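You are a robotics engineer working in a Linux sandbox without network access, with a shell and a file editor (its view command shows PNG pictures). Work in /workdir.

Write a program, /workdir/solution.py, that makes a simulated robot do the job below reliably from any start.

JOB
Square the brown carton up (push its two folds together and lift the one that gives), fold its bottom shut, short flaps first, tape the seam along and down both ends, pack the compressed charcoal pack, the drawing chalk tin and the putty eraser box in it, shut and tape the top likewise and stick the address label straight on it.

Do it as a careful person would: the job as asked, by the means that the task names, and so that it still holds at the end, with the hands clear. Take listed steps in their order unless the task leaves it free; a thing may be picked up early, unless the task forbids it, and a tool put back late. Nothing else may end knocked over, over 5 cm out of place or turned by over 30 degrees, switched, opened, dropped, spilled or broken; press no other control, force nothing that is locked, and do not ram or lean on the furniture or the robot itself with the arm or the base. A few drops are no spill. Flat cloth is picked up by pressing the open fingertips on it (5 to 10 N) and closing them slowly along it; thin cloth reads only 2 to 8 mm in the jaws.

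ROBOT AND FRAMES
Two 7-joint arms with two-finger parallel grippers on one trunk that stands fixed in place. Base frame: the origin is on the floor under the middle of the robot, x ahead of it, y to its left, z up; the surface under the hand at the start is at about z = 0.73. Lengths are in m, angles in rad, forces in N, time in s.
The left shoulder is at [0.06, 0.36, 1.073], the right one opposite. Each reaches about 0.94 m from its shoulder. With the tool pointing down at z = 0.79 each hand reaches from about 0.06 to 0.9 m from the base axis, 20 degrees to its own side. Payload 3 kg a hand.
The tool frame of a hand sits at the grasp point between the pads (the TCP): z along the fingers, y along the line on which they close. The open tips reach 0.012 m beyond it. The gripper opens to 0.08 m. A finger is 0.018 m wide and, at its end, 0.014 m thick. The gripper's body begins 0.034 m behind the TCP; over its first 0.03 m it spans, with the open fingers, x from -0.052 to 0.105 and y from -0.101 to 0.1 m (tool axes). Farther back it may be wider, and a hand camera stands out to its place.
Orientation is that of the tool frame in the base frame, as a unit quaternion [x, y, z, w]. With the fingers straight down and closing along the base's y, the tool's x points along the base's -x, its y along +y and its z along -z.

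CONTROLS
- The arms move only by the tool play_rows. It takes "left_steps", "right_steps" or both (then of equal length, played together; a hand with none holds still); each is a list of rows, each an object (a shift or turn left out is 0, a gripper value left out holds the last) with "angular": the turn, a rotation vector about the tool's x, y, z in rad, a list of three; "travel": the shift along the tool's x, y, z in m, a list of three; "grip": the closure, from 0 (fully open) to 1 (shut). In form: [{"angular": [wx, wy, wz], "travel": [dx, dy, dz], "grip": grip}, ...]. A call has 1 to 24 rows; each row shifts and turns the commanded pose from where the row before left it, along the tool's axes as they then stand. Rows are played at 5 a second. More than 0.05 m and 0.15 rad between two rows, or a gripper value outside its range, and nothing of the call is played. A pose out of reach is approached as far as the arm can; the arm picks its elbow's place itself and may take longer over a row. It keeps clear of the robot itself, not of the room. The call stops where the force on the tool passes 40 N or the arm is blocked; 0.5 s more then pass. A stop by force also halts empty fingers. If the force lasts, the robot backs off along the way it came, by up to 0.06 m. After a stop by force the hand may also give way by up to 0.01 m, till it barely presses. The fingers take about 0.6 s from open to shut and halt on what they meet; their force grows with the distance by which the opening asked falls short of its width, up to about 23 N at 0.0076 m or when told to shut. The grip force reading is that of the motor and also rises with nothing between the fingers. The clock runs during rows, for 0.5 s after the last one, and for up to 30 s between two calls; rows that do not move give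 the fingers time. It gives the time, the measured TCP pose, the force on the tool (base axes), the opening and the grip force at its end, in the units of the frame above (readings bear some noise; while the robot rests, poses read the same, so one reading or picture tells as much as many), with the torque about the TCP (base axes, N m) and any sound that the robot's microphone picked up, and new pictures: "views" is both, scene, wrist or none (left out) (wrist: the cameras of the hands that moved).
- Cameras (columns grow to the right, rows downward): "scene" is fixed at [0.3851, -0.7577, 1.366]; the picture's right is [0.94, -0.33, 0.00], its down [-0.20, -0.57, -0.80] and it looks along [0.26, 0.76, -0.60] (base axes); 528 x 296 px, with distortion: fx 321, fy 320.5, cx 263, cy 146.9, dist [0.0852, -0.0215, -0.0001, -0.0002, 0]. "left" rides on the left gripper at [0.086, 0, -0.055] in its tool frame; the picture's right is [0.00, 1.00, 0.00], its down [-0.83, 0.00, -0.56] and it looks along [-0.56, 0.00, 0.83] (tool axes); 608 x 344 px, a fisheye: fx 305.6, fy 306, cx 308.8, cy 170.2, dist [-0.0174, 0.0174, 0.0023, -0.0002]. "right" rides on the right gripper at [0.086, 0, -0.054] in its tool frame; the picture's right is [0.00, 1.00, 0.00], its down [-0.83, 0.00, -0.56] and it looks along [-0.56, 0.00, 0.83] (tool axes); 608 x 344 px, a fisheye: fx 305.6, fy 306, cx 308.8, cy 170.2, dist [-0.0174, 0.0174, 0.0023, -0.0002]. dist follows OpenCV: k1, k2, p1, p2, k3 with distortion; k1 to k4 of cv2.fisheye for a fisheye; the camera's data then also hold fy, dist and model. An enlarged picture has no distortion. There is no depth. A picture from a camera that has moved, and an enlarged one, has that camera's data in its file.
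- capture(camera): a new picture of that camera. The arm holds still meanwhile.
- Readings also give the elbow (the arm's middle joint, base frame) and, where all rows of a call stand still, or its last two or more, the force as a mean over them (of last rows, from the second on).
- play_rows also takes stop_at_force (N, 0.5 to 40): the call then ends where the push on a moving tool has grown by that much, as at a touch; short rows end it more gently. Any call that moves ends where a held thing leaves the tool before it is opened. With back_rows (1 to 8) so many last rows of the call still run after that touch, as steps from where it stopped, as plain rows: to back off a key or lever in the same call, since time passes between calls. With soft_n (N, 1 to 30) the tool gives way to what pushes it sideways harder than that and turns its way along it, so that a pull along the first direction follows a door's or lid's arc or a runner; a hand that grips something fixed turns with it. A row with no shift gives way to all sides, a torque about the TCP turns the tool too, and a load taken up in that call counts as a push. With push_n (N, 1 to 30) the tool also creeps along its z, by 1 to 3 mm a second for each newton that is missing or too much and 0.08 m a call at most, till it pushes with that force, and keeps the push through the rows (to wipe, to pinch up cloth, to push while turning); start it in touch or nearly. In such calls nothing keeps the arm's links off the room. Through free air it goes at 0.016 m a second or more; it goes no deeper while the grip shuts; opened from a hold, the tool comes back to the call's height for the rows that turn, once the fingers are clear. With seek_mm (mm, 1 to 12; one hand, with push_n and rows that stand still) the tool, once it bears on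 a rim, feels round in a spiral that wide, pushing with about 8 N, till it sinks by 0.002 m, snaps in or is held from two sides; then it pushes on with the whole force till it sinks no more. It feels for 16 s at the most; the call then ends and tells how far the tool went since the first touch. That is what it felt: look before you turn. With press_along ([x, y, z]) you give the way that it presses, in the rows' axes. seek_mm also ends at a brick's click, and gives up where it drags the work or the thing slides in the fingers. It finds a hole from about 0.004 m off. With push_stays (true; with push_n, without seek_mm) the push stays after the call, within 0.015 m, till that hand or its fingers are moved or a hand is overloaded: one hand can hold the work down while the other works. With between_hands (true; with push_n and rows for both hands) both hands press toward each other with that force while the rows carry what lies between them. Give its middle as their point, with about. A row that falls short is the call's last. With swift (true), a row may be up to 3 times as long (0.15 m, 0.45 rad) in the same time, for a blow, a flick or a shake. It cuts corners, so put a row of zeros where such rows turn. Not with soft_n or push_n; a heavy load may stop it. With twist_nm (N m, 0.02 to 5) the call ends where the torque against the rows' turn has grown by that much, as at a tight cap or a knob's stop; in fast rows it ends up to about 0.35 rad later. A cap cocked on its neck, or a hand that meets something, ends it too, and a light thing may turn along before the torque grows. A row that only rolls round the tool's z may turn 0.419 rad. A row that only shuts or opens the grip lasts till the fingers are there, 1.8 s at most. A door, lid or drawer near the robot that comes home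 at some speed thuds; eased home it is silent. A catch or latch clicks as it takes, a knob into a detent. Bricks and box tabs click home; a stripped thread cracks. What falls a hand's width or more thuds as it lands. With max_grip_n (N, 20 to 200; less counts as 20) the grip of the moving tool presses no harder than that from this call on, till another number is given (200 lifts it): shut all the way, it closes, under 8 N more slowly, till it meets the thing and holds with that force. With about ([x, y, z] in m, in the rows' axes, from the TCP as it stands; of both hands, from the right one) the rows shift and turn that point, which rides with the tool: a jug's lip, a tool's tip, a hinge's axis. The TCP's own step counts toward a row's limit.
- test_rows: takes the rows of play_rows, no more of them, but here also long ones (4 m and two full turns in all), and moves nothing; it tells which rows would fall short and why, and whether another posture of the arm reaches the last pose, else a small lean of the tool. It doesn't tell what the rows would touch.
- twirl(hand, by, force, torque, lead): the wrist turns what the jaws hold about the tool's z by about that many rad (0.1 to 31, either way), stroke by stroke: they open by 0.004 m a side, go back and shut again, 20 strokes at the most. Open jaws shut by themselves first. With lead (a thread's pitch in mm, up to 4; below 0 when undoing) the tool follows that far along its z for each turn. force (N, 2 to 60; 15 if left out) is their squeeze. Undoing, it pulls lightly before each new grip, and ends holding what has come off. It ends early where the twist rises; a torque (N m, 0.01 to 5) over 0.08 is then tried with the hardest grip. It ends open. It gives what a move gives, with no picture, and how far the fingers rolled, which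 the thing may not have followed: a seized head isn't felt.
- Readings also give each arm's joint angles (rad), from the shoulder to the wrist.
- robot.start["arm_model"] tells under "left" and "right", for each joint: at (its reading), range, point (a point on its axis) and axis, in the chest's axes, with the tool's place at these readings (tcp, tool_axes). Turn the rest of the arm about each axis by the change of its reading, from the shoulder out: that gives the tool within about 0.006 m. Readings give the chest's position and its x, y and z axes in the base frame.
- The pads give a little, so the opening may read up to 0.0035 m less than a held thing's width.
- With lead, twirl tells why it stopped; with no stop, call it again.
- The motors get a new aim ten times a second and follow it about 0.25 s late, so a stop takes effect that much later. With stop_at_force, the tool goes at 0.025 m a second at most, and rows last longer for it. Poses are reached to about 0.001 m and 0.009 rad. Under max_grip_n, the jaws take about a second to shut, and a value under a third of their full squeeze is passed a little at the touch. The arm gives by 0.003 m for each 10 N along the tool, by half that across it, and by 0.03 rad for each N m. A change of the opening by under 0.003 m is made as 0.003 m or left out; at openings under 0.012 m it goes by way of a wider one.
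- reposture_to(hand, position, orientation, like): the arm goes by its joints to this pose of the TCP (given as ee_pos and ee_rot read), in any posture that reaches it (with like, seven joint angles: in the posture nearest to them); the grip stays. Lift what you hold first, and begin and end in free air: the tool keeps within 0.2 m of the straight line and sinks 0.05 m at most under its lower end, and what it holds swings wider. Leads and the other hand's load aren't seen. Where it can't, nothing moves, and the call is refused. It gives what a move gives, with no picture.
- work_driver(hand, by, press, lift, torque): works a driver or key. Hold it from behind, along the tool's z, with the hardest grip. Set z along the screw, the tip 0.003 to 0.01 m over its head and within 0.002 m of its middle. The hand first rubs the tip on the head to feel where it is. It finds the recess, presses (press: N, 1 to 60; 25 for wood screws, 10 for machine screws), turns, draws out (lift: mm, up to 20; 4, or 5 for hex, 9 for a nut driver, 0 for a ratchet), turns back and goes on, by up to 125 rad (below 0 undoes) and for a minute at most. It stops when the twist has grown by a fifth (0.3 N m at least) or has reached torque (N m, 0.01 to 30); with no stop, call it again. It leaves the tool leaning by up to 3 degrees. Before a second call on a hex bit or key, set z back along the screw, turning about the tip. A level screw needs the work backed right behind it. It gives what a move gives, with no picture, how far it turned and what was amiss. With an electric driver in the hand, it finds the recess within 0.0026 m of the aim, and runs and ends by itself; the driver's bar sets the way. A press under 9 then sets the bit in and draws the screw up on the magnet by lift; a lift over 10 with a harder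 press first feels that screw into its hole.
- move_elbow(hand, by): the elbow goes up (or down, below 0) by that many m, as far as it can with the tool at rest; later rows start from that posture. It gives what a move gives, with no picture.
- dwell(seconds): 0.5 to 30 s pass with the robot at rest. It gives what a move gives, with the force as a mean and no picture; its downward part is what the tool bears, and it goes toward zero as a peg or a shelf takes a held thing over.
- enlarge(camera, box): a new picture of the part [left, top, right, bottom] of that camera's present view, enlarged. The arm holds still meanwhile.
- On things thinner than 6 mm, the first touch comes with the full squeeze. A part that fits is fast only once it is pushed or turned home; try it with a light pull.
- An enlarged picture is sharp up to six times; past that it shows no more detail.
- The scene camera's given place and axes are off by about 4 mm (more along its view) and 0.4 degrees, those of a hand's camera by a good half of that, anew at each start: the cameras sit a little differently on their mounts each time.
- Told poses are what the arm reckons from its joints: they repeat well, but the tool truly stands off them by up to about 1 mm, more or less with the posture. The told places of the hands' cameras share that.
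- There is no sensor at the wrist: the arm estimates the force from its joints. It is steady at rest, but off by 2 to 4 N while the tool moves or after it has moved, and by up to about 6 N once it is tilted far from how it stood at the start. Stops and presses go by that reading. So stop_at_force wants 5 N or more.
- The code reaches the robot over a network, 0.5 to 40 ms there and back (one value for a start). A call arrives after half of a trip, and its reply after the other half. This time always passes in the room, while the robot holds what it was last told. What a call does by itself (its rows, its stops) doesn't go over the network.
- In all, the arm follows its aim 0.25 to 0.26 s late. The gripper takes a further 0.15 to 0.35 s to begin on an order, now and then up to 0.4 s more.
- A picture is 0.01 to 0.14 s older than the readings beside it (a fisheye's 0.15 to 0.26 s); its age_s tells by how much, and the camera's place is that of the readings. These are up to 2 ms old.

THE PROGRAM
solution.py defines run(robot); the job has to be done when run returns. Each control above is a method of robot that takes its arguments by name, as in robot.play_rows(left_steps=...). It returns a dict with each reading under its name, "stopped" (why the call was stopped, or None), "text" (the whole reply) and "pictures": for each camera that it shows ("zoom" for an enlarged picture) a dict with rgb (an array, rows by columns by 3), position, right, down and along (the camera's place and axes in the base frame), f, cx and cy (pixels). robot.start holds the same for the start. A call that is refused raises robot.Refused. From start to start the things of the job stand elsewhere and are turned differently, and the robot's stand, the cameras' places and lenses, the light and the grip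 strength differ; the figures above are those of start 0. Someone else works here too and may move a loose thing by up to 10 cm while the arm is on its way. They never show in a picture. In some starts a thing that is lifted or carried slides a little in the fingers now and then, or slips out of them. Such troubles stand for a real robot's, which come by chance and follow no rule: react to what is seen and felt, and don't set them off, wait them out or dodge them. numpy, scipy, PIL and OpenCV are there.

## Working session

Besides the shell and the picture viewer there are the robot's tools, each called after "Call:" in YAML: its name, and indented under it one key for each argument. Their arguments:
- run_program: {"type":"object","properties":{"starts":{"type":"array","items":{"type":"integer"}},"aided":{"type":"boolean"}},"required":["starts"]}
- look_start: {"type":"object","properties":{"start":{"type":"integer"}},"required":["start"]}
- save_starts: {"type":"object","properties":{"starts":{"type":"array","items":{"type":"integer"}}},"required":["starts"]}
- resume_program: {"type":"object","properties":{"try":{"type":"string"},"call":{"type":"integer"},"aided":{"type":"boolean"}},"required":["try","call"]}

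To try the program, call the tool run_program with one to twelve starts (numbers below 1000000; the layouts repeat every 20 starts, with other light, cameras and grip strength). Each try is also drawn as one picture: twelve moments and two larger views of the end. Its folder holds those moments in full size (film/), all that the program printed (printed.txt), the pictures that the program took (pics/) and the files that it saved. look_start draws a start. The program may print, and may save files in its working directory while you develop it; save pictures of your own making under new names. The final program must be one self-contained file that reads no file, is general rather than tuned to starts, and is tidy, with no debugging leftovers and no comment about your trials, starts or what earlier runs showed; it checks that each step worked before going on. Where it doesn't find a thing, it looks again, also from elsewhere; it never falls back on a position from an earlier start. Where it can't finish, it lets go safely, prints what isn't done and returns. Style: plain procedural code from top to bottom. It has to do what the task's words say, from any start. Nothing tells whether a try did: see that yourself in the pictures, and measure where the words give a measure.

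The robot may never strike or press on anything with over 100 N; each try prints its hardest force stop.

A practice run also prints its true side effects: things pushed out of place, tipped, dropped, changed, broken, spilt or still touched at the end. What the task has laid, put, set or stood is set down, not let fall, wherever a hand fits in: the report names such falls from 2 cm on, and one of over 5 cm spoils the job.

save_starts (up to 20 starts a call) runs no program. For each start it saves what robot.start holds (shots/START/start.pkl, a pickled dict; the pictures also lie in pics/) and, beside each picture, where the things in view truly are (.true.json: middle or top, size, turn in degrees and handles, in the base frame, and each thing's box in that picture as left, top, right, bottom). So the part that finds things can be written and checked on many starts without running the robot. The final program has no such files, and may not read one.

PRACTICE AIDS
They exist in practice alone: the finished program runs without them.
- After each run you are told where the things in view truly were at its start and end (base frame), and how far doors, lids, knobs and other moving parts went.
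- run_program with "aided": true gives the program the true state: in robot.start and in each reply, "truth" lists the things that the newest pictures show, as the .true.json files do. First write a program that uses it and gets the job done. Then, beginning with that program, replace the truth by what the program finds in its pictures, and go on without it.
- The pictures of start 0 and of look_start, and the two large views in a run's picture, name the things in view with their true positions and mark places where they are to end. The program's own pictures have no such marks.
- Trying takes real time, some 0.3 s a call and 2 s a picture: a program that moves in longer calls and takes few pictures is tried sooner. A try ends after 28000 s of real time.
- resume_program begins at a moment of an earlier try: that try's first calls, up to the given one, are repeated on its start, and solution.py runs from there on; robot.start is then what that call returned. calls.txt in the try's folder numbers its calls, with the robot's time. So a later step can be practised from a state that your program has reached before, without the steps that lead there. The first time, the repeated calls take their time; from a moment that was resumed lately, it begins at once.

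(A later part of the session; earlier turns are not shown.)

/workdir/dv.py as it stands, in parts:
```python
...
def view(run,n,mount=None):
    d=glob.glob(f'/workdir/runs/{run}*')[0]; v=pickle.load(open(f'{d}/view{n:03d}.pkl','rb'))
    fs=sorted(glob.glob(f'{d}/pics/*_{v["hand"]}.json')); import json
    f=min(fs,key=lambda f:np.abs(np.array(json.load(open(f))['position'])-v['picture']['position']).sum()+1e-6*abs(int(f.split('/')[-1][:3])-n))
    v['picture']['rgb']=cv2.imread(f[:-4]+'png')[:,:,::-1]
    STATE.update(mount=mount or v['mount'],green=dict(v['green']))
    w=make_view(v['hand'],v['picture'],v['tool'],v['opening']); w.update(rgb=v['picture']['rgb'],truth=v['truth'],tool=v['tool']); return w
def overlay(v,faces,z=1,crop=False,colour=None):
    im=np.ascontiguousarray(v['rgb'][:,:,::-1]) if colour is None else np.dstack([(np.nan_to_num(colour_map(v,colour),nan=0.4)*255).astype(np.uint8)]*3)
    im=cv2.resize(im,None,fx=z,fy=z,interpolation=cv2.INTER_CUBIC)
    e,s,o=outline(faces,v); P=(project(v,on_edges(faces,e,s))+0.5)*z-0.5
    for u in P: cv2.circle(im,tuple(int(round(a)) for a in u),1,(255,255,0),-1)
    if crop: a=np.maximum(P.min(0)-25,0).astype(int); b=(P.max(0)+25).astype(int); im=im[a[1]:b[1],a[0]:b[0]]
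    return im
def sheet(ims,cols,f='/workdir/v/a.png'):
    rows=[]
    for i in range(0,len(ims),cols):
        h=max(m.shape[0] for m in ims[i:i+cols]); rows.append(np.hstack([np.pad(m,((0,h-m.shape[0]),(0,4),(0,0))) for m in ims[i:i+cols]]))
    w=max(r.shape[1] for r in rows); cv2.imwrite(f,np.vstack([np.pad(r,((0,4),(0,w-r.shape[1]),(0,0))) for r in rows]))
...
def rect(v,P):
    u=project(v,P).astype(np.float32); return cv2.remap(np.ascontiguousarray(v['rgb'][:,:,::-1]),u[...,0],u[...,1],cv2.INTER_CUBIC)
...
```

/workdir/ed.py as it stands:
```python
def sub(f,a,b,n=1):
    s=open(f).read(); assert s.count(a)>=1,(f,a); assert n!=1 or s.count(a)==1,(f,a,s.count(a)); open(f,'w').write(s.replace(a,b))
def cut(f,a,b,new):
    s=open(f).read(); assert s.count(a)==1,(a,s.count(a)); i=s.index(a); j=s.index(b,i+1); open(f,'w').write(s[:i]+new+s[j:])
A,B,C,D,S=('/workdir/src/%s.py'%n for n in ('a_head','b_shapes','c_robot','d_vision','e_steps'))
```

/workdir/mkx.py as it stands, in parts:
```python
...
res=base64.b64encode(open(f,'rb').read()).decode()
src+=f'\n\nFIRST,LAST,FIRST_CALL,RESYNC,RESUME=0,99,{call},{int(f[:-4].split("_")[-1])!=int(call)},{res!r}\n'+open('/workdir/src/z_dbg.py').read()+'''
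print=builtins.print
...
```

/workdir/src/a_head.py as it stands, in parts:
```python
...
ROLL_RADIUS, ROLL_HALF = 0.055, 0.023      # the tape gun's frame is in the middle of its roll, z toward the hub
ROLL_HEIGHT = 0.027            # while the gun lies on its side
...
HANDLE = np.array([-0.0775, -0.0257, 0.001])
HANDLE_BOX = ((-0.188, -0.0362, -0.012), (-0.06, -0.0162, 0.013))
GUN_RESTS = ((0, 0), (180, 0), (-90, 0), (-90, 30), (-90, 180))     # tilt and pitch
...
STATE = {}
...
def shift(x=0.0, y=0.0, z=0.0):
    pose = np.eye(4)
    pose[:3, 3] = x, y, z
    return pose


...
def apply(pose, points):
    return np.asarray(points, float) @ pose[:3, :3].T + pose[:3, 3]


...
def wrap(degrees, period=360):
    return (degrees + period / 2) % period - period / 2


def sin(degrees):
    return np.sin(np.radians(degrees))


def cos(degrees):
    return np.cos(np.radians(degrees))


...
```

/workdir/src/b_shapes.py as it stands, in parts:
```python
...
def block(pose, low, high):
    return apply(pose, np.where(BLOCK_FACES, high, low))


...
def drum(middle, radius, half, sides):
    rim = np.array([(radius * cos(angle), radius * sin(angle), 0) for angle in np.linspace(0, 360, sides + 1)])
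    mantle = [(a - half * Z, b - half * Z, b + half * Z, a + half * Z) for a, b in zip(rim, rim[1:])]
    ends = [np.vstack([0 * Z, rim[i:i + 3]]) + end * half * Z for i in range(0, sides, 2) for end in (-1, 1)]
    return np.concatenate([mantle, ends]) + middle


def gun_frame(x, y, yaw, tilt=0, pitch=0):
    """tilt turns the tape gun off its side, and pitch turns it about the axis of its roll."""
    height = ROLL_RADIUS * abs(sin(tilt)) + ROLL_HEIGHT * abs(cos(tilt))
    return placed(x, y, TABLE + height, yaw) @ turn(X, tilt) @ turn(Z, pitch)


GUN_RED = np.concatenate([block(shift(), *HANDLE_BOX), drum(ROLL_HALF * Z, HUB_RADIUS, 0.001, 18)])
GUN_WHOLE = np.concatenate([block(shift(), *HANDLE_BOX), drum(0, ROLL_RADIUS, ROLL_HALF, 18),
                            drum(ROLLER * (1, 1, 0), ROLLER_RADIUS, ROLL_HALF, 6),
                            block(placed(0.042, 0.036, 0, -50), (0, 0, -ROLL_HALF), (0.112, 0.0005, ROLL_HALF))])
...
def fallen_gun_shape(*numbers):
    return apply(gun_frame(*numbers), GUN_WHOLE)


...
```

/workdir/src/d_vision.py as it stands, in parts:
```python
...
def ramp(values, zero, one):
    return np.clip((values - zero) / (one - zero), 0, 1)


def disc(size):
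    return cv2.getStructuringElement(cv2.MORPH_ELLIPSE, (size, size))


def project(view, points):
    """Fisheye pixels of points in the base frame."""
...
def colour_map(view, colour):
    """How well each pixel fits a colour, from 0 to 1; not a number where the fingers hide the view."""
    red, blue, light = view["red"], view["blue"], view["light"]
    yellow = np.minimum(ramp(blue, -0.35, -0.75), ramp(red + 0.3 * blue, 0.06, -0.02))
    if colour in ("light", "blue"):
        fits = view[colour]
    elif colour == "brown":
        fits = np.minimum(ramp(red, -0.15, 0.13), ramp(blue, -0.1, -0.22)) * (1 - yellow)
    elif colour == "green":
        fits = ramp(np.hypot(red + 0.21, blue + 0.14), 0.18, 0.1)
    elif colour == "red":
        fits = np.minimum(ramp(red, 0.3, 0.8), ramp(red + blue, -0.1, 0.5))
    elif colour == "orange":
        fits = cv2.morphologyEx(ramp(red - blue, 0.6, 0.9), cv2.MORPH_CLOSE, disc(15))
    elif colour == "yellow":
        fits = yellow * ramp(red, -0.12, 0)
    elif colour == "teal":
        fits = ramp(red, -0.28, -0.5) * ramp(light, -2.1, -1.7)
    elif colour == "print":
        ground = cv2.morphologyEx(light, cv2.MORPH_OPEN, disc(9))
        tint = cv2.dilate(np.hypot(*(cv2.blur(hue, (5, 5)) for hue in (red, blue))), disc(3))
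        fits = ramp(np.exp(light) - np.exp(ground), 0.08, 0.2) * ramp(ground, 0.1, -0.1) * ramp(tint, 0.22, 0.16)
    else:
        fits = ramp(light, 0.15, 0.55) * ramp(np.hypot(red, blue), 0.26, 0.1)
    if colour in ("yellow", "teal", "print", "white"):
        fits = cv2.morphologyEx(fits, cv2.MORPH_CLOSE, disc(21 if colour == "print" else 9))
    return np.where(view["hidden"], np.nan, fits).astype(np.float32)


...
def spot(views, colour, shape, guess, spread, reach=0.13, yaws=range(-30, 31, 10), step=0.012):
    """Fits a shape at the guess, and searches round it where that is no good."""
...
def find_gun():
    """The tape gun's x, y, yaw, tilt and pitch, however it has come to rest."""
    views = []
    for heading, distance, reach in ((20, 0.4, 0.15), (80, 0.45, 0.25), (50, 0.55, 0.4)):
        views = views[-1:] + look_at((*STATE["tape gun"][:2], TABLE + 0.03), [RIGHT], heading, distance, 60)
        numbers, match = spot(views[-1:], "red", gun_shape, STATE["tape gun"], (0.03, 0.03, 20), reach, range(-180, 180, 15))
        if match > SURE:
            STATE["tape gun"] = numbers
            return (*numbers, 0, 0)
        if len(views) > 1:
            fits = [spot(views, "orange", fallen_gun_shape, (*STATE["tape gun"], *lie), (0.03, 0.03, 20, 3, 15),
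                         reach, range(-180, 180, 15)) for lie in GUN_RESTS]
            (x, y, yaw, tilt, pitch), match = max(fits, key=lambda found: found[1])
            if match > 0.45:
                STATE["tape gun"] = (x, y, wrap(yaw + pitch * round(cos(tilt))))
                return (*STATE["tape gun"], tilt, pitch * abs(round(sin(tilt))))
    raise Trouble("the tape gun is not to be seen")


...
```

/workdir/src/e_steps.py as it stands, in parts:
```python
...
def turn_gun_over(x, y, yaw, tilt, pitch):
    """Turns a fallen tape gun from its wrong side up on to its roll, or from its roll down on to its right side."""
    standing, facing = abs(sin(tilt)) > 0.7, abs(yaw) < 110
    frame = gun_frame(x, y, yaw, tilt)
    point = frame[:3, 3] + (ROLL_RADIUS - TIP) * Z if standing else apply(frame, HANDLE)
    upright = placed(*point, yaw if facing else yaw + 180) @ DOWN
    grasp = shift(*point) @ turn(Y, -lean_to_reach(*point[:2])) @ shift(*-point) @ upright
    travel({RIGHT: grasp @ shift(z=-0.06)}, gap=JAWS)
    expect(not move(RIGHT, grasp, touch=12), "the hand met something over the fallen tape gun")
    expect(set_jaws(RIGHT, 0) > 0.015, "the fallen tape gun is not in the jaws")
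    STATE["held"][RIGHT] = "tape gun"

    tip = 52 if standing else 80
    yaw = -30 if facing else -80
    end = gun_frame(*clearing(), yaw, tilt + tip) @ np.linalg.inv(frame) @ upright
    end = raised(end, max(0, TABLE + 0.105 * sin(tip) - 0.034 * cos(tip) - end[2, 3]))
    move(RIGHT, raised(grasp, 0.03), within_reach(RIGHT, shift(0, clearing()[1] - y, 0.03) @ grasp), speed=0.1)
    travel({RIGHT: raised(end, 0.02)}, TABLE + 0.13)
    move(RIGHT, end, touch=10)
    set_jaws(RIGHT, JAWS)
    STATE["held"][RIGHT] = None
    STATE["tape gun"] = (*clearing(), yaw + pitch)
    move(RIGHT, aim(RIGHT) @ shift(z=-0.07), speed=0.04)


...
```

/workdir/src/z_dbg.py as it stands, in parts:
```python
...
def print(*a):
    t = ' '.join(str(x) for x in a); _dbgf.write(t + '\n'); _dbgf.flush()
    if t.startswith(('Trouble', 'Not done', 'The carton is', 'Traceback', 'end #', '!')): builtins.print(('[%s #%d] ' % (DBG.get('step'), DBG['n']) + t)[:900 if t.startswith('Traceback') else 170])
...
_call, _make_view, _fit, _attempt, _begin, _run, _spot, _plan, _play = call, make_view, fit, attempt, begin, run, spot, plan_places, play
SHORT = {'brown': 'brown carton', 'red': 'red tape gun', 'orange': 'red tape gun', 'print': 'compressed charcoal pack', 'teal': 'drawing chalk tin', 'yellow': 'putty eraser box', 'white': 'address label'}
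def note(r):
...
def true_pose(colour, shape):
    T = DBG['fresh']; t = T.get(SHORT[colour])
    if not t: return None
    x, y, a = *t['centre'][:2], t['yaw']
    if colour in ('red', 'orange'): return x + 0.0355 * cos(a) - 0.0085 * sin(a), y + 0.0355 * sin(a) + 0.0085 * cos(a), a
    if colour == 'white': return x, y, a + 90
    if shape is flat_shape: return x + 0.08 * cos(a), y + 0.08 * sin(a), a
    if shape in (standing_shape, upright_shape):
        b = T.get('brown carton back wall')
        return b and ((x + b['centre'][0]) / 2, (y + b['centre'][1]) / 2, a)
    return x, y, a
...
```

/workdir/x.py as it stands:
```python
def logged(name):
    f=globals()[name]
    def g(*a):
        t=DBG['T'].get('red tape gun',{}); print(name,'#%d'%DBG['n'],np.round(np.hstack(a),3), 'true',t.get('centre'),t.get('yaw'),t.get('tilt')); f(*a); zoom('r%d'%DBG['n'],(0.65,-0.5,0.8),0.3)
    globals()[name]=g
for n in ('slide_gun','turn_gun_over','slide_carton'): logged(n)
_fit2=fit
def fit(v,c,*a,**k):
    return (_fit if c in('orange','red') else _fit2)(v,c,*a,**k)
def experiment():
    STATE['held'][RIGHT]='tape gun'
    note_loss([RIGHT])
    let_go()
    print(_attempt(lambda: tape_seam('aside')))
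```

Call:
resume_program:
  try: "080_start11"
  call: 191
  aided: true

```text
start 11: the program ran to its end; ended at 463 s after 38 calls; force stops 0; side effects: none; picture: runs/081_start11/film.png
truly, at the start (base frame, m): brown carton middle [0.593, -0.155, 0.732], turned -90.0 degrees; compressed charcoal pack middle [0.589, 0.136, 0.76], turned -89.0 degrees; brown carton inside top [0.553, -0.155, 0.813], turned -90.0 degrees; drawing chalk tin middle [0.499, 0.151, 0.759], turned -89.0 degrees; putty eraser box middle [0.51, 0.036, 0.765], turned 1.0 degrees; address label middle [0.699, 0.033, 0.805], turned -86.0 degrees; brown carton back wall middle [0.593, -0.315, 0.741], turned to 178.0 degrees (shut 90.0, open 0.0); order board middle [0.544, 0.106, 0.746], turned -89.0 degrees; brown carton back top flap middle [0.679, -0.315, 0.741], turned to 0.0 degrees (shut 90.0, open 0.0); brown carton right wall middle [0.593, -0.345, 0.735], turned to 2.0 degrees (shut 90.0, open 0.0); brown carton right top flap middle [0.675, -0.345, 0.735], turned to -0.0 degrees (shut 90.0, open 0.0); brown carton back bottom flap middle [0.507, -0.315, 0.741], turned to 0.0 degrees (shut 90.0, open 0.0); brown carton right bottom flap middle [0.511, -0.345, 0.735], turned to -0.0 degrees (shut 90.0, open 0.0); label feeder middle [0.725, 0.035, 0.767], turned -86.0 degrees; red tape gun middle [0.661, -0.531, 0.759], turned 23.0 degrees; brown carton front top flap middle [0.679, -0.155, 0.732], turned to 0.0 degrees (shut 90.0, open 0.0)
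truly, at the end (base frame, m): brown carton middle [0.598, -0.323, 0.856], turned -1.0 degrees; compressed charcoal pack middle [0.589, 0.136, 0.76], turned -89.0 degrees; brown carton inside top [0.599, -0.241, 0.896], turned -1.0 degrees; drawing chalk tin middle [0.499, 0.151, 0.759], turned -89.0 degrees; putty eraser box middle [0.51, 0.036, 0.765], turned 1.0 degrees; address label middle [0.699, 0.033, 0.805], turned -86.0 degrees; brown carton front bottom flap middle [0.599, -0.291, 0.927], turned to 52.7 degrees (shut 90.0, open 0.0); order board middle [0.544, 0.106, 0.746], turned -89.0 degrees; brown carton left bottom flap middle [0.531, -0.242, 0.899], turned to 89.3 degrees (shut 90.0, open 0.0); brown carton back bottom flap middle [0.606, -0.192, 0.927], turned to 53.1 degrees (shut 90.0, open 0.0); brown carton left wall middle [0.491, -0.24, 0.856], turned to 87.6 degrees (shut 90.0, open 0.0); brown carton back wall middle [0.607, -0.16, 0.856], turned to 92.4 degrees (shut 90.0, open 0.0); label feeder middle [0.725, 0.035, 0.767], turned -86.0 degrees; brown carton front top flap middle [0.598, -0.322, 0.77], turned to 0.9 degrees (shut 90.0, open 0.0); brown carton right bottom flap middle [0.674, -0.241, 0.899], turned to 89.2 degrees (shut 90.0, open 0.0)
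truly, parts that move: brown carton back wall turns from 90 (shut) to 0 (open) degrees: 178 at the start, 92.4 to 178 on the way, 92.4 at the end; brown carton back top flap turns from 90 (shut) to 0 (open) degrees: 0 at the start, 0 to 1 on the way, 1 at the end; brown carton right wall turns from 90 (shut) to 0 (open) degrees: 2 at the start, 2 to 87.6 on the way, 87.6 at the end; brown carton right top flap turns from 90 (shut) to 0 (open) degrees: -0 at the start, -0.8 to -0 on the way, -0.8 at the end; brown carton back bottom flap turns from 90 (shut) to 0 (open) degrees: 0 at the start, 0 to 89.6 on the way, 53.1 at the end; brown carton right bottom flap turns from 90 (shut) to 0 (open) degrees: -0 at the start, -0 to 89.7 on the way, 89.2 at the end; brown carton front top flap turns from 90 (shut) to 0 (open) degrees: 0 at the start, 0 to 1.3 on the way, 0.9 at the end; brown carton left bottom flap turns from 90 (shut) to 0 (open) degrees: 89.7 at the start, 89.3 to 89.7 on the way, 89.3 at the end
  fit 195 brown stan q0.91 (0.602 -0.242 -1.2) [88 54 55 85 88] err -0.1 -0.1 -0.2 bbf=53 fbf=53 lbf=89 lw=88 rbf=89
SHARES [np.float64(0.0), np.float64(0.0)]
Trouble: the tape gun is not to be seen
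  fit 207 brown stan q0.86 (0.603 -0.242 -1.4) [88 53 55 84 88] err 0.1 -0.3 -0.4 bbf=53 fbf=53 lbf=89 lw=88 rbf=89
SHARES [np.float64(0.0), np.float64(0.0)]
Trouble: the tape gun is not to be seen
  fit 219 brown stan q0.89 (0.602 -0.242 -1.4) [88 53 55 84 88] err -0.1 -0.4 -0.4 bbf=53 fbf=53 lbf=89 lw=88 rbf=89
SHARES [np.float64(0.0), np.float64(0.0)]
Trouble: the tape gun is not to be seen
False
end #229 t463 cpu 46
```

```bash
cd /workdir; ./lg 081 190 206; ls runs/081*/; python3 - <<'EOF'
exec(open('dv.py').read())
ims=[]
for n in (198,200,202,210):
    try: v=view('081',n)
    except Exception as e: print(n,e); continue
    print(n, v['truth'].get('red tape gun'))
    ims+= [v['rgb'][:,:,::-1], np.dstack([(np.nan_to_num(colour_map(v,'orange'),nan=0.4)*255).astype(np.uint8)]*3)]
sheet(ims,2)
EOF
```

```text
192 t358 let_go:1352| L[0.5415,-0.2412,0.9512] F[0.4,1.9,-0.1] o0.0641 R[0.7795,-0.328,1.1316] F[-3.3,-1.3,3.3] o0.0479 | bbf=57 fbf=57 lbf=89 lw=88 rbf=89 c[0.598,-0.323,0.856] y-1 t90 | 
193 t363 travel:431| L[0.4779,0.1591,1.0983] F[0.4,0.7,-1.1] o0.0640 R[0.4796,-0.5795,1.0993] F[1.1,0.9,0.7] o0.0479 | bbf=53 fbf=53 lbf=89 lw=88 rbf=89 c[0.598,-0.323,0.856] y-1 t90 | 
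194 t366 travel:431| L[0.472,-0.0904,1.1684] F[-1.0,2.2,-1.6] o0.0640 R[0.4724,-0.3928,1.1669] F[1.0,0.8,1.0] o0.0479 | bbf=53 fbf=53 lbf=89 lw=88 rbf=89 c[0.598,-0.323,0.856] y-1 t90 | 
197 t370 travel:431| L[0.4793,0.1598,1.1009] F[-1.1,-1.1,-0.1] o0.0640 | bbf=53 fbf=53 lbf=89 lw=88 rbf=89 c[0.598,-0.323,0.856] y-1 t90 | 
198 t372 travel:431| R[0.6766,-0.3361,1.0582] F[-1.8,-0.4,-0.2] o0.0479 | bbf=53 fbf=53 lbf=89 lw=88 rbf=89 c[0.598,-0.323,0.856] y-1 t90 | 
200 t376 travel:431| R[0.7568,-0.431,1.1006] F[-0.8,0.2,0.5] o0.0479 | bbf=53 fbf=53 lbf=89 lw=88 rbf=89 c[0.598,-0.323,0.856] y-1 t90 | 
202 t384 travel:431| R[0.6601,-0.4395,1.1881] F[0.0,-0.6,1.0] o0.0479 | bbf=53 fbf=53 lbf=89 lw=88 rbf=89 c[0.598,-0.323,0.856] y-1 t90 | 
204 t394 let_go:1352| L[0.4796,0.1599,1.1408] F[-1.0,-1.0,0.0] o0.0640 R[0.6592,-0.4419,1.2275] F[-1.1,-0.6,0.4] o0.0479 | bbf=53 fbf=53 lbf=89 rbf=89 c[0.598,-0.323,0.856] y-1 t90 | 
205 t397 travel:431| L[0.4807,0.1601,1.1004] F[-0.3,0.8,1.4] o0.0640 R[0.4797,-0.5803,1.1008] F[-1.9,0.5,0.9] o0.0479 | bbf=53 fbf=53 lbf=89 lw=88 rbf=89 c[0.598,-0.323,0.856] y-1 t90 | 
206 t400 travel:431| L[0.4506,-0.0906,1.1666] F[-1.5,0.0,-0.7] o0.0640 R[0.4513,-0.3935,1.1677] F[-0.2,-0.1,1.2] o0.0479 | bbf=53 fbf=53 lbf=89 lw=88 rbf=89 c[0.598,-0.323,0.856] y-1 t90 | 
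calls.txt
dbg.txt
film
film.png
log.txt
pics
printed.txt
solution.py
view195.pkl
view196.pkl
view199.pkl
view201.pkl
view203.pkl
view207.pkl
view208.pkl
view211.pkl
view213.pkl
view215.pkl
view219.pkl
view220.pkl
view223.pkl
view225.pkl
view227.pkl
198 [Errno 2] No such file or directory: '/workdir/runs/081_start11/view198.pkl'
200 [Errno 2] No such file or directory: '/workdir/runs/081_start11/view200.pkl'
202 [Errno 2] No such file or directory: '/workdir/runs/081_start11/view202.pkl'
210 [Errno 2] No such file or directory: '/workdir/runs/081_start11/view210.pkl'Traceback (most recent call last):
  File "<stdin>", line 8, in <module>
  File "<string>", line 22, in sheet
ValueError: max() iterable argument is empty
```

```bash
cd /workdir; python3 - <<'EOF'
exec(open('dv.py').read())
ims=[]
for n in (199,201,203):
    v=view('081',n)
    print(n, v['truth'].get('red tape gun'))
    ims+= [v['rgb'][:,:,::-1], np.dstack([(np.nan_to_num(colour_map(v,'orange'),nan=0.4)*255).astype(np.uint8)]*3)]
sheet(ims,2)
EOF
```

```text
199 None
201 {'name': 'red tape gun', 'centre': [0.922, -0.43, 0.757], 'size': [0.307, 0.125, 0.058], 'yaw': 155.0, 'tilt': 176, 'foot_top_z': [0.717, 0.798], 'handles': [[0.999, -0.486, 0.751]]}
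203 None
```

View /workdir/v/a.png

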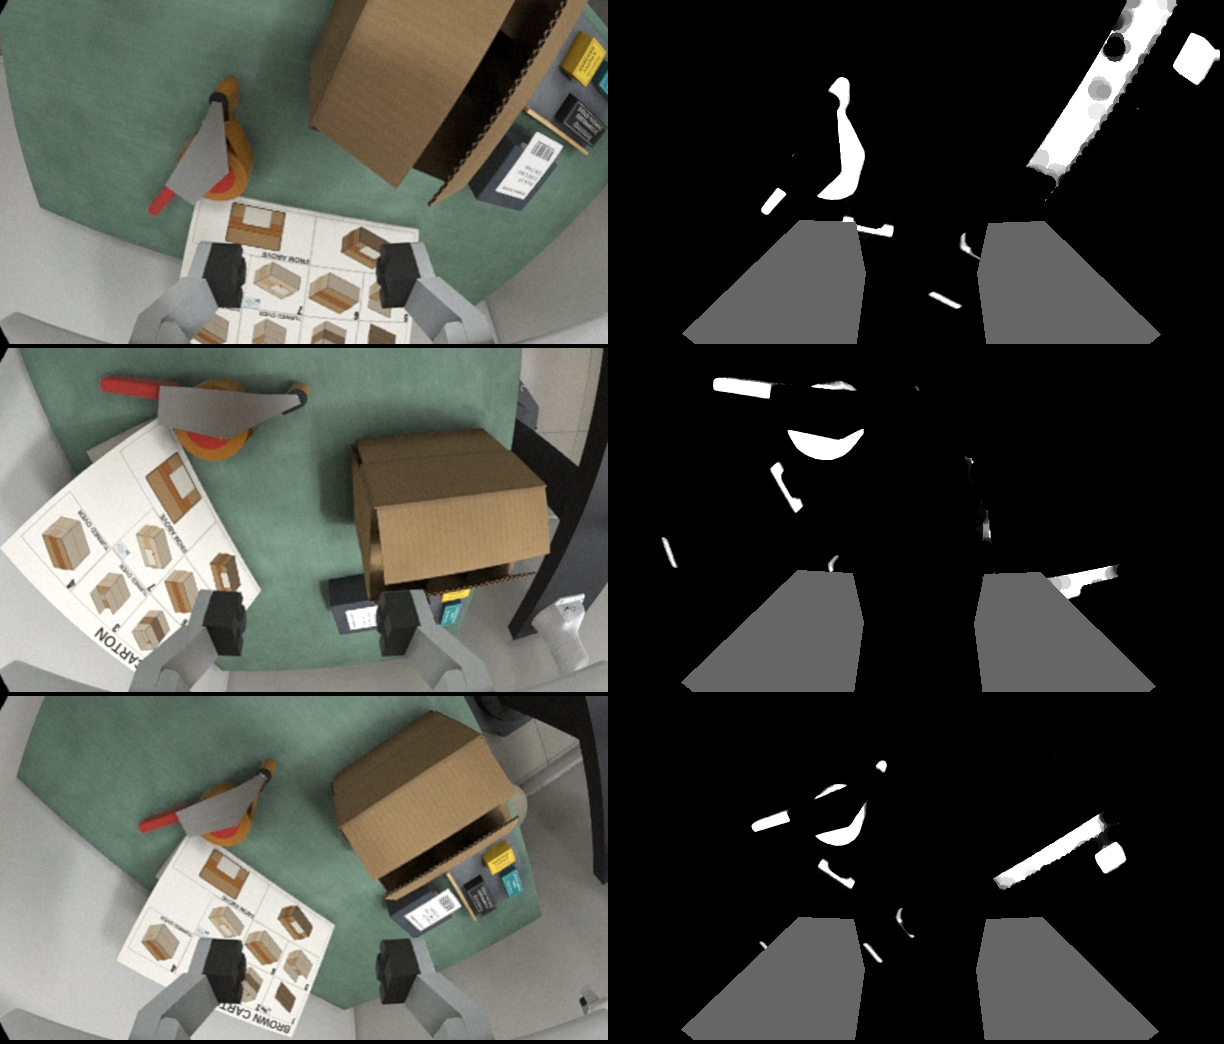

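```bash
cd /workdir; python3 - <<'EOF'
exec(open('dv.py').read())
ims=[]
a=155; x=0.922+0.0355*cos(a)+0.0085*sin(a); y=-0.43+0.0355*sin(a)-0.0085*cos(a); print(x,y)
F=gun_frame(x,y,a,180)
xs,ys=np.meshgrid(np.arange(-0.2,0.14,0.0005),np.arange(0.07,-0.1,-0.0005))
for n in (199,201,203):
    v=view('081',n)
    P=apply(F,np.stack([xs,ys,0*xs-0.028],-1))
    im=rect(v,P)
    for gx in np.arange(-0.2,0.14,0.02): cv2.line(im,(int((gx+0.2)/0.0005),0),(int((gx+0.2)/0.0005),8 if abs(gx)>1e-6 else 340),(255,255,255),1)
    for gy in np.arange(0.06,-0.1,-0.02): cv2.line(im,(0,int((0.07-gy)/0.0005)),(8 if abs(gy)>1e-6 else 680,int((0.07-gy)/0.0005)),(255,255,255),1)
    ims.append(im)
    u=project(v,apply(F,[(0,-0.02,-0.028),(0.05,-0.04,-0.028)])).astype(int)
    print(n,[(round(float(v['red'][b,a]),2),round(float(v['blue'][b,a]),2),round(float(v['light'][b,a]),2)) for a,b in u])
sheet(ims,2)
v=view('081',203)
for nm,(a,b) in dict(leaf=(215,225),floor=(40,200),wall=(60,300),feeder=(420,205),floor2=(580,60)).items(): print(nm,v['red'][b,a],v['blue'][b,a],v['light'][b,a])
EOF
```

```text
0.8934183287849948 -0.40729343551839364
199 [(0.0, -0.02, 0.22), (0.01, -0.03, 0.1)]
201 [(0.05, -0.08, -0.18), (0.03, -0.1, -0.23)]
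203 [(0.01, -0.04, 0.13), (0.04, -0.06, 0.0)]
leaf 0.082451865 -0.16724981 0.5352991
floor -0.013441995 -0.03930582 0.46501222
wall -0.007180646 -0.034500733 0.65719336
feeder -0.06388469 0.071156844 -0.16180642
floor2 0.0012684315 -0.04872717 0.1774133
```

View /workdir/v/a.png

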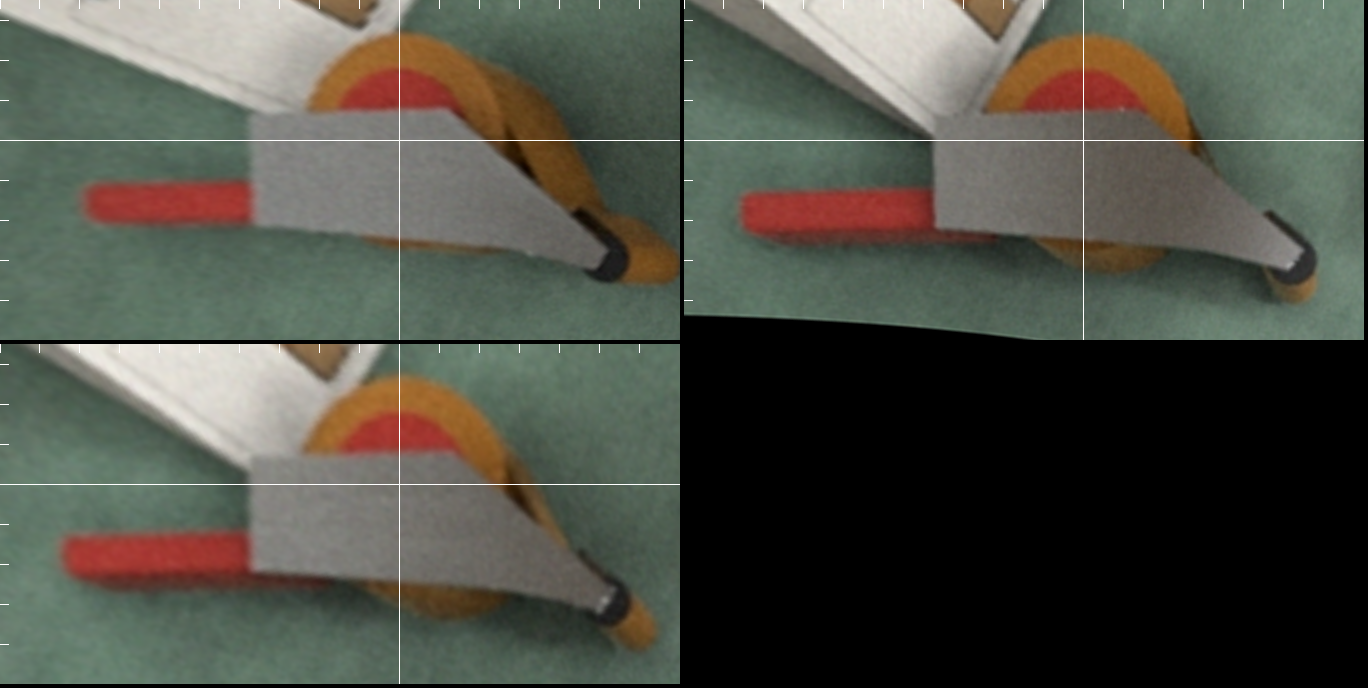

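```bash
cd /workdir; cat > p.py <<'EOF'
from ed import *
sub(B,'''GUN_WHOLE = np.concatenate([block(shift(), *HANDLE_BOX), drum(0, ROLL_RADIUS, ROLL_HALF, 18),
''','''GUN_PLATE = np.array([(x, y, -ROLL_HEIGHT) for x, y in ((-0.075, 0.013), (0.026, 0.015), (0.06, -0.053), (-0.075, -0.044),
                                                       (0.109, -0.058), (0.103, -0.063))])[[[0, 1, 2, 3], [1, 4, 5, 2]]]
GUN_WHOLE = np.concatenate([block(shift(), *HANDLE_BOX), drum(0, ROLL_RADIUS, ROLL_HALF, 18), GUN_PLATE,
''')
sub(D,'''    elif colour == "orange":
        fits = cv2.morphologyEx(ramp(red - blue, 0.6, 0.9), cv2.MORPH_CLOSE, disc(15))
''','''    elif colour == "gun":
        steel = ramp(np.hypot(cv2.blur(red, (3, 3)), cv2.blur(blue, (3, 3))), 0.17, 0.12) * ramp(light, 0.45, 0.3)
        fits = cv2.morphologyEx(np.maximum(ramp(red - blue, 0.6, 0.9), cv2.erode(steel, disc(3))), cv2.MORPH_CLOSE, disc(9))
''')
sub(D,'spot(views, "orange"','spot(views, "gun"')
sub('src/z_dbg.py',"'orange': 'red","'gun': 'red"); sub('src/z_dbg.py',"('red', 'orange')","('red', 'gun')")
EOF
python3 p.py; ls t1[3-5].py; cat t15.py; ls runs/075_start7/view*|tail -8; ls runs/071_start11/view* | tail -6; ls runs/077_start11/view* | tail -6
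```

```text
t13.py
t14.py
t15.py
exec(open('dv.py').read())
ims=[]
for run,n in (('077_start7',133),('077_start4',128),('077_start4',153)):
    v=view(run,n); F=apply(v['tool']@np.linalg.inv(GUN_GRIP),GUN_RED)
    ims+=[overlay(v,F),overlay(v,F,colour='red')]
sheet(ims,2)
runs/075_start7/view107.pkl
runs/075_start7/view116.pkl
runs/075_start7/view117.pkl
runs/075_start7/view121.pkl
runs/075_start7/view133.pkl
runs/075_start7/view135.pkl
runs/075_start7/view137.pkl
runs/075_start7/view139.pkl
runs/071_start11/view099.pkl
runs/071_start11/view103.pkl
runs/071_start11/view115.pkl
runs/071_start11/view117.pkl
runs/071_start11/view119.pkl
runs/071_start11/view121.pkl
runs/077_start11/view160.pkl
runs/077_start11/view169.pkl
runs/077_start11/view170.pkl
runs/077_start11/view175.pkl
runs/077_start11/view179.pkl
runs/077_start11/view187.pkl
```

```bash
cd /workdir; cat > t16.py <<'EOF'
exec(open('dv.py').read())
import sys
ims=[]
for run,ns,g in (('075_start7',(135,137),(0.75,-0.4,0)),('071_start11',(117,119),(0.75,-0.45,0)),('080',(199,201),(0.78,-0.33,0)),('080',(212,214),(0.78,-0.33,0)),('081',(199,201),(0.78,-0.33,0)),('081',(201,203),(0.78,-0.33,0))):
    V=[view(run,n) for n in ns]; t=[v['truth'].get('red tape gun') for v in V]; t=[a for a in t if a]
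    t0=time.time()
    fits=[spot(V,'gun',fallen_gun_shape,(*g,*lie),(0.03,0.03,20,3,15),0.25,range(-180,180,15)) for lie in GUN_RESTS]
    n,q=max(fits,key=lambda f:f[1]); print(run,n.round(3),round(q,2),[round(f[1],2) for f in fits],t and (t[0]['centre'],t[0]['yaw'],t[0]['tilt']),round(time.time()-t0))
    ims+=[cv2.resize(overlay(v,fallen_gun_shape(*n),colour='gun'),None,fx=.6,fy=.6) for v in V]
sheet(ims,4)
EOF
python3 t16.py
```

```text
075_start7 [  0.749  -0.396 170.183 -92.636  -3.629] 0.68 [np.float64(0.17), np.float64(0.17), np.float64(0.68), np.float64(0.45), np.float64(0.4)] [] 5
071_start11 [   0.795   -0.368 -167.006  -91.124   -6.819] 0.6 [np.float64(0.12), np.float64(0.19), np.float64(0.6), np.float64(0.36), np.float64(0.32)] [] 5
080 [   0.792   -0.417 -104.545  180.       0.035] 0.69 [np.float64(0.3), np.float64(0.69), np.float64(0.23), np.float64(0.22), np.float64(0.3)] ([0.81, -0.384, 0.757], -106.0, 176) 5
080 [   0.793   -0.416 -105.134  180.       0.467] 0.59 [np.float64(0.39), np.float64(0.59), np.float64(0.15), np.float64(0.25), np.float64(0.23)] ([0.81, -0.384, 0.757], -106.0, 176) 5
081 [  0.899  -0.406 180.086 164.682  26.662] 0.51 [np.float64(0.37), np.float64(0.51), np.float64(0.16), np.float64(0.27), np.float64(0.27)] ([0.922, -0.43, 0.757], 155.0, 176) 5
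081 [  0.899  -0.406 179.109 164.417  25.494] 0.53 [np.float64(0.21), np.float64(0.53), np.float64(0.29), np.float64(0.3), np.float64(0.22)] ([0.922, -0.43, 0.757], 155.0, 176) 5
```

View /workdir/v/a.png

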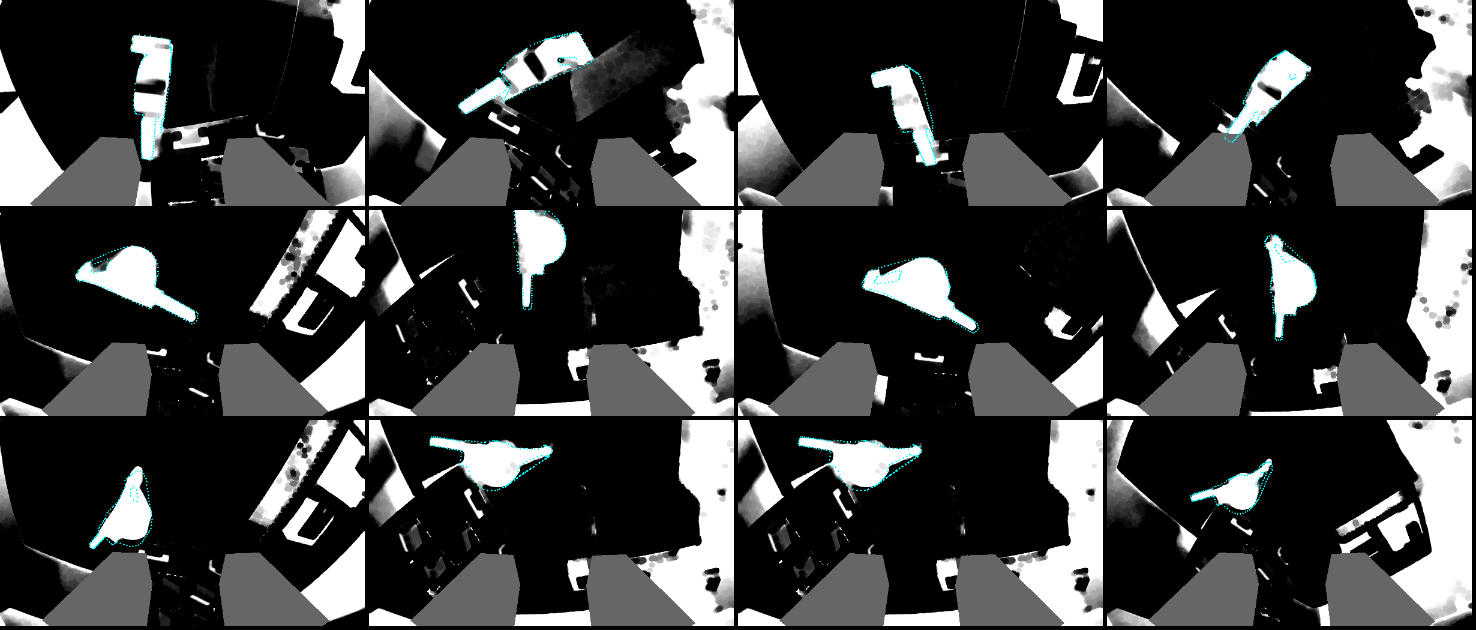

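```bash
cd /workdir; cat > p.py <<'EOF'
from ed import *
sub(D,'''            if match > 0.45:
                STATE["tape gun"] = (x, y, wrap(yaw + pitch * round(cos(tilt))))
''','''            if match > 0.35:
                STATE["tape gun"] = (x, y, wrap(yaw + pitch * round(cos(tilt))))
            if match > 0.45:
''')
sub(S,'else apply(frame, HANDLE)\n','else apply(frame, HANDLE - 0.025 * X)\n')
sub('x.py',"'orange'","'gun'")
EOF
python3 p.py; python3 mkx.py 077_start11 7 191 x.py
```

```text
(no output)
```

Call:
resume_program:
  try: "080_start11"
  call: 191
  aided: true

```text
start 11: the program ran to its end; ended at 496 s after 53 calls; force stops 0; side effects: none; picture: runs/082_start11/film.png
truly, at the start (base frame, m): brown carton middle [0.593, -0.155, 0.732], turned -90.0 degrees; compressed charcoal pack middle [0.589, 0.136, 0.76], turned -89.0 degrees; brown carton inside top [0.553, -0.155, 0.813], turned -90.0 degrees; drawing chalk tin middle [0.499, 0.151, 0.759], turned -89.0 degrees; putty eraser box middle [0.51, 0.036, 0.765], turned 1.0 degrees; address label middle [0.699, 0.033, 0.805], turned -86.0 degrees; brown carton back wall middle [0.593, -0.315, 0.741], turned to 178.0 degrees (shut 90.0, open 0.0); order board middle [0.544, 0.106, 0.746], turned -89.0 degrees; brown carton back top flap middle [0.679, -0.315, 0.741], turned to 0.0 degrees (shut 90.0, open 0.0); brown carton right wall middle [0.593, -0.345, 0.735], turned to 2.0 degrees (shut 90.0, open 0.0); brown carton right top flap middle [0.675, -0.345, 0.735], turned to -0.0 degrees (shut 90.0, open 0.0); brown carton back bottom flap middle [0.507, -0.315, 0.741], turned to 0.0 degrees (shut 90.0, open 0.0); brown carton right bottom flap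 middle [0.511, -0.345, 0.735], turned to -0.0 degrees (shut 90.0, open 0.0); label feeder middle [0.725, 0.035, 0.767], turned -86.0 degrees; red tape gun middle [0.661, -0.531, 0.759], turned 23.0 degrees; brown carton front top flap middle [0.679, -0.155, 0.732], turned to 0.0 degrees (shut 90.0, open 0.0)
truly, at the end (base frame, m): brown carton middle [0.589, -0.322, 0.856], turned -1.0 degrees; compressed charcoal pack middle [0.589, 0.136, 0.76], turned -89.0 degrees; brown carton inside top [0.591, -0.241, 0.896], turned -1.0 degrees; drawing chalk tin middle [0.499, 0.151, 0.759], turned -89.0 degrees; putty eraser box middle [0.51, 0.036, 0.765], turned 1.0 degrees; address label middle [0.699, 0.033, 0.805], turned -86.0 degrees; red tape gun middle [0.579, -0.61, 0.779], turned 20.0 degrees; brown carton front bottom flap middle [0.59, -0.29, 0.927], turned to 52.7 degrees (shut 90.0, open 0.0); order board middle [0.544, 0.106, 0.746], turned -89.0 degrees; brown carton left bottom flap middle [0.523, -0.241, 0.899], turned to 89.3 degrees (shut 90.0, open 0.0); brown carton back bottom flap middle [0.598, -0.192, 0.927], turned to 53.0 degrees (shut 90.0, open 0.0); brown carton back wall middle [0.599, -0.159, 0.856], turned to 92.4 degrees (shut 90.0, open 0.0); brown carton left wall middle [0.482, -0.238, 0.856], turned to 87.6 degrees (shut 90.0, open 0.0); brown carton front top flap middle [0.589, -0.322, 0.77], turned to 0.9 degrees (shut 90.0, open 0.0); label feeder middle [0.725, 0.035, 0.767], turned -86.0 degrees; brown carton right bottom flap middle [0.666, -0.241, 0.899], turned to 89.2 degrees (shut 90.0, open 0.0)
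truly, parts that move: brown carton back wall turns from 90 (shut) to 0 (open) degrees: 178 at the start, 92.4 to 178 on the way, 92.4 at the end; brown carton back top flap turns from 90 (shut) to 0 (open) degrees: 0 at the start, 0 to 1 on the way, 1 at the end; brown carton right wall turns from 90 (shut) to 0 (open) degrees: 2 at the start, 2 to 87.6 on the way, 87.6 at the end; brown carton right top flap turns from 90 (shut) to 0 (open) degrees: -0 at the start, -0.8 to -0 on the way, -0.8 at the end; brown carton back bottom flap turns from 90 (shut) to 0 (open) degrees: 0 at the start, 0 to 89.6 on the way, 53 at the end; brown carton right bottom flap turns from 90 (shut) to 0 (open) degrees: -0 at the start, -0 to 89.7 on the way, 89.2 at the end; brown carton front top flap turns from 90 (shut) to 0 (open) degrees: 0 at the start, 0 to 1.3 on the way, 0.9 at the end; brown carton left bottom flap turns from 90 (shut) to 0 (open) degrees: 89.7 at the start, 89.3 to 89.7 on the way, 89.3 at the end
  fit 195 brown stan q0.92 (0.602 -0.241 -1.0) [88 54 55 85 88] err -0.1 0.2 -0.0 bbf=53 fbf=53 lbf=89 lw=88 rbf=89
SHARES [np.float64(0.0), np.float64(0.0)]
slide_gun #201 [  0.894  -0.407 154.942] true [0.922, -0.43, 0.757] 155.0 176
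   #208 zoom:1493 1.56 times; it has an f, cx and cy of its own
turn_gun_over #212 [  0.656  -0.667  68.254 177.599  -0.   ] true [0.636, -0.696, 0.757] 69.0 176
   #221 zoom:1493 1.56 times; it has an f, cx and cy of its own
turn_gun_over #227 [  0.959  -0.896   0.193 -88.536  37.178] true [0.579, -0.61, 0.779] 20.0 90
   #228 travel:433 right hand out of reach, approached as far as the arm can: row 13 (row 13: the arm is stretched; short by 0.037 m and 0.0 rad)
Trouble: a pose is out of reach
  fit 232 brown stan q0.92 (0.594 -0.240 -1.1) [87 55 53 85 88] err 0.1 0.3 -0.1 bbf=53 fbf=53 lbf=89 lw=88 rbf=89
SHARES [np.float64(0.0), np.float64(0.0)]
   #235 travel:433 right hand out of reach, approached as far as the arm can: row 16 (row 16: the arm is stretched; short by 0.038 m and 0.0 rad)
Trouble: a pose is out of reach
  fit 239 brown stan q0.95 (0.594 -0.241 -1.1) [88 55 53 85 88] err 0.2 -0.1 -0.1 bbf=53 fbf=53 lbf=89 lw=88 rbf=89
SHARES [np.float64(0.0), np.float64(0.0)]
   #242 travel:433 right hand out of reach, approached as far as the arm can: row 16 (row 16: the arm is stretched; short by 0.04 m and 0.0 rad)
Trouble: a pose is out of reach
False
end #244 t496 cpu 28
```

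```bash
cd /workdir; ./lg 082 200 230; python3 - <<'EOF'
exec(open('dv.py').read())
ims=[cv2.resize(cv2.imread(f),(608,344)) for f in sorted(glob.glob('runs/082*/r*.png'))]
for n in (224,226):
    try: v=view('082',n)
    except: v=view('082',n+1)
    ims+= [v['rgb'][:,:,::-1], np.dstack([(np.nan_to_num(colour_map(v,'gun'),nan=0.4)*255).astype(np.uint8)]*3)]
sheet(ims,2)
EOF
```

```text
200 t376 travel:433| R[0.7559,-0.4314,1.101] F[-0.7,0.2,0.7] o0.0479 | bbf=53 fbf=53 lbf=89 lw=88 rbf=89 c[0.598,-0.323,0.856] y-1 t90 | 
202 t386 travel:433| R[0.8961,-0.4064,0.8289] F[0.9,0.0,-0.3] o0.0509 | bbf=53 fbf=53 rbf=89 c[0.598,-0.323,0.856] y-1 t90 | 
203 t388 slide_gun:1006| R[0.898,-0.4066,0.8029] F[-0.4,0.1,13.1] o0.0510 | bbf=53 fbf=67 rbf=89 c[0.59,-0.322,0.856] y-1 t90 | 
204 t393 slide_gun:1007| R[0.7709,-0.6638,0.8019] F[3.6,-2.6,13.3] o0.0510 | bbf=53 fbf=53 rbf=89 c[0.589,-0.322,0.856] y-1 t90 | 
205 t398 slide_gun:1007| R[0.6527,-0.6732,0.7995] F[-1.1,-0.2,16.8] o0.0510 | bbf=53 fbf=53 rbf=89 c[0.589,-0.322,0.856] y-1 t90 | 
206 t400 slide_gun:1007| R[0.6506,-0.6721,0.8366] F[0.8,-0.4,1.0] o0.0509 | bbf=53 fbf=53 rbf=89 c[0.589,-0.322,0.856] y-1 t90 | 
208 t0 enla zoom:1493| | bbf=53 fbf=53 rbf=89 c[0.589,-0.322,0.856] y-1 t90 | 1.56 times; it has an f,cx and cy of its own
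209 t405 travel:433| R[0.5475,-0.7002,1.0588] F[-0.5,-0.2,1.2] o0.0509 | bbf=53 fbf=53 c[0.589,-0.322,0.856] y-1 t90 | 
211 t408 travel:433| R[0.6264,-0.7955,1.1007] F[0.9,1.3,0.6] o0.0509 | bbf=53 c[0.589,-0.322,0.856] y-1 t90 | 
213 t417 travel:433| R[0.5948,-0.7525,0.8176] F[-0.3,0.5,0.4] o0.0799 | bbf=53 c[0.589,-0.322,0.856] y-1 t90 | 
214 t420 turn_gun_over:1020| R[0.5947,-0.7523,0.7572] F[0.3,0.3,0.6] o0.0799 | bbf=53 c[0.589,-0.322,0.856] y-1 t90 | 
215 t421 set_jaws:397| R[0.5946,-0.7523,0.7571] F[0.4,0.1,0.8] o0.0220 | bbf=53 c[0.589,-0.322,0.856] y-1 t90 | 
216 t422 turn_gun_over:1028| R[0.5945,-0.7478,0.7861] F[0.7,0.3,-1.4] o0.0220 | bbf=53 c[0.589,-0.322,0.856] y-1 t90 | 
217 t427 travel:433| R[0.5644,-0.6045,0.847] F[0.1,-0.8,-2.1] o0.0219 | bbf=53 fbf=53 lbf=89 lw=88 rbf=89 c[0.589,-0.322,0.856] y-1 t90 | 
218 t429 turn_gun_over:1030| R[0.5645,-0.6054,0.8273] F[-1.2,-3.4,-1.8] o0.0219 | bbf=53 fbf=53 lbf=89 lw=88 rbf=89 c[0.589,-0.322,0.856] y-1 t90 | 
219 t430 set_jaws:397| R[0.5645,-0.6051,0.8274] F[-1.4,-1.3,3.3] o0.0800 | bbf=53 fbf=53 lbf=89 lw=88 rbf=89 c[0.589,-0.322,0.856] y-1 t90 | 
220 t432 turn_gun_over:1034| R[0.5301,-0.6651,0.8394] F[0.7,-1.2,2.3] o0.0800 | bbf=53 fbf=53 lbf=89 lw=88 rbf=89 c[0.589,-0.322,0.856] y-1 t90 | 
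221 t0 enla zoom:1493| | bbf=53 fbf=53 lbf=89 lw=88 rbf=89 c[0.589,-0.322,0.856] y-1 t90 | 1.56 times; it has an f,cx and cy of its own
222 t437 travel:433| R[0.5454,-0.7009,1.058] F[-1.3,1.0,0.8] o0.0800 | bbf=53 fbf=53 c[0.589,-0.322,0.856] y-1 t90 | 
224 t440 travel:433| R[0.6259,-0.7952,1.1] F[-0.3,0.6,0.3] o0.0800 | bbf=53 c[0.589,-0.322,0.856] y-1 t90 | 
226 t448 travel:433| R[0.5311,-0.8043,1.188] F[-0.6,1.4,-0.7] o0.0800 | bbf=53 c[0.589,-0.322,0.856] y-1 t90 | 
228 t460 travel:433| R[0.8408,-0.8397,1.0001] F[1.7,-0.6,1.6] o0.0800 | bbf=53 c[0.589,-0.322,0.856] y-1 t90 | right hand out of reach,approached as far as the arm can: row 13 (row 13: the arm is stretched; short by 0.037 m and 0.0 rad)
229 t461 let_go:1356| L[0.4799,0.1608,1.1402] F[0.5,-1.8,-1.8] o0.0640 R[0.8005,-0.8256,1.0298] F[1.9,-0.6,1.0] o0.0800 | bbf=53 c[0.589,-0.322,0.856] y-1 t90 | 
230 t465 travel:433| L[0.4803,0.1602,1.0997] F[-0.2,0.0,2.0] o0.0640 R[0.4813,-0.5788,1.1017] F[0.6,0.2,1.3] o0.0800 | bbf=53 fbf=53 lbf=89 lw=88 rbf=89 c[0.589,-0.322,0.856] y-1 t90 | 
```

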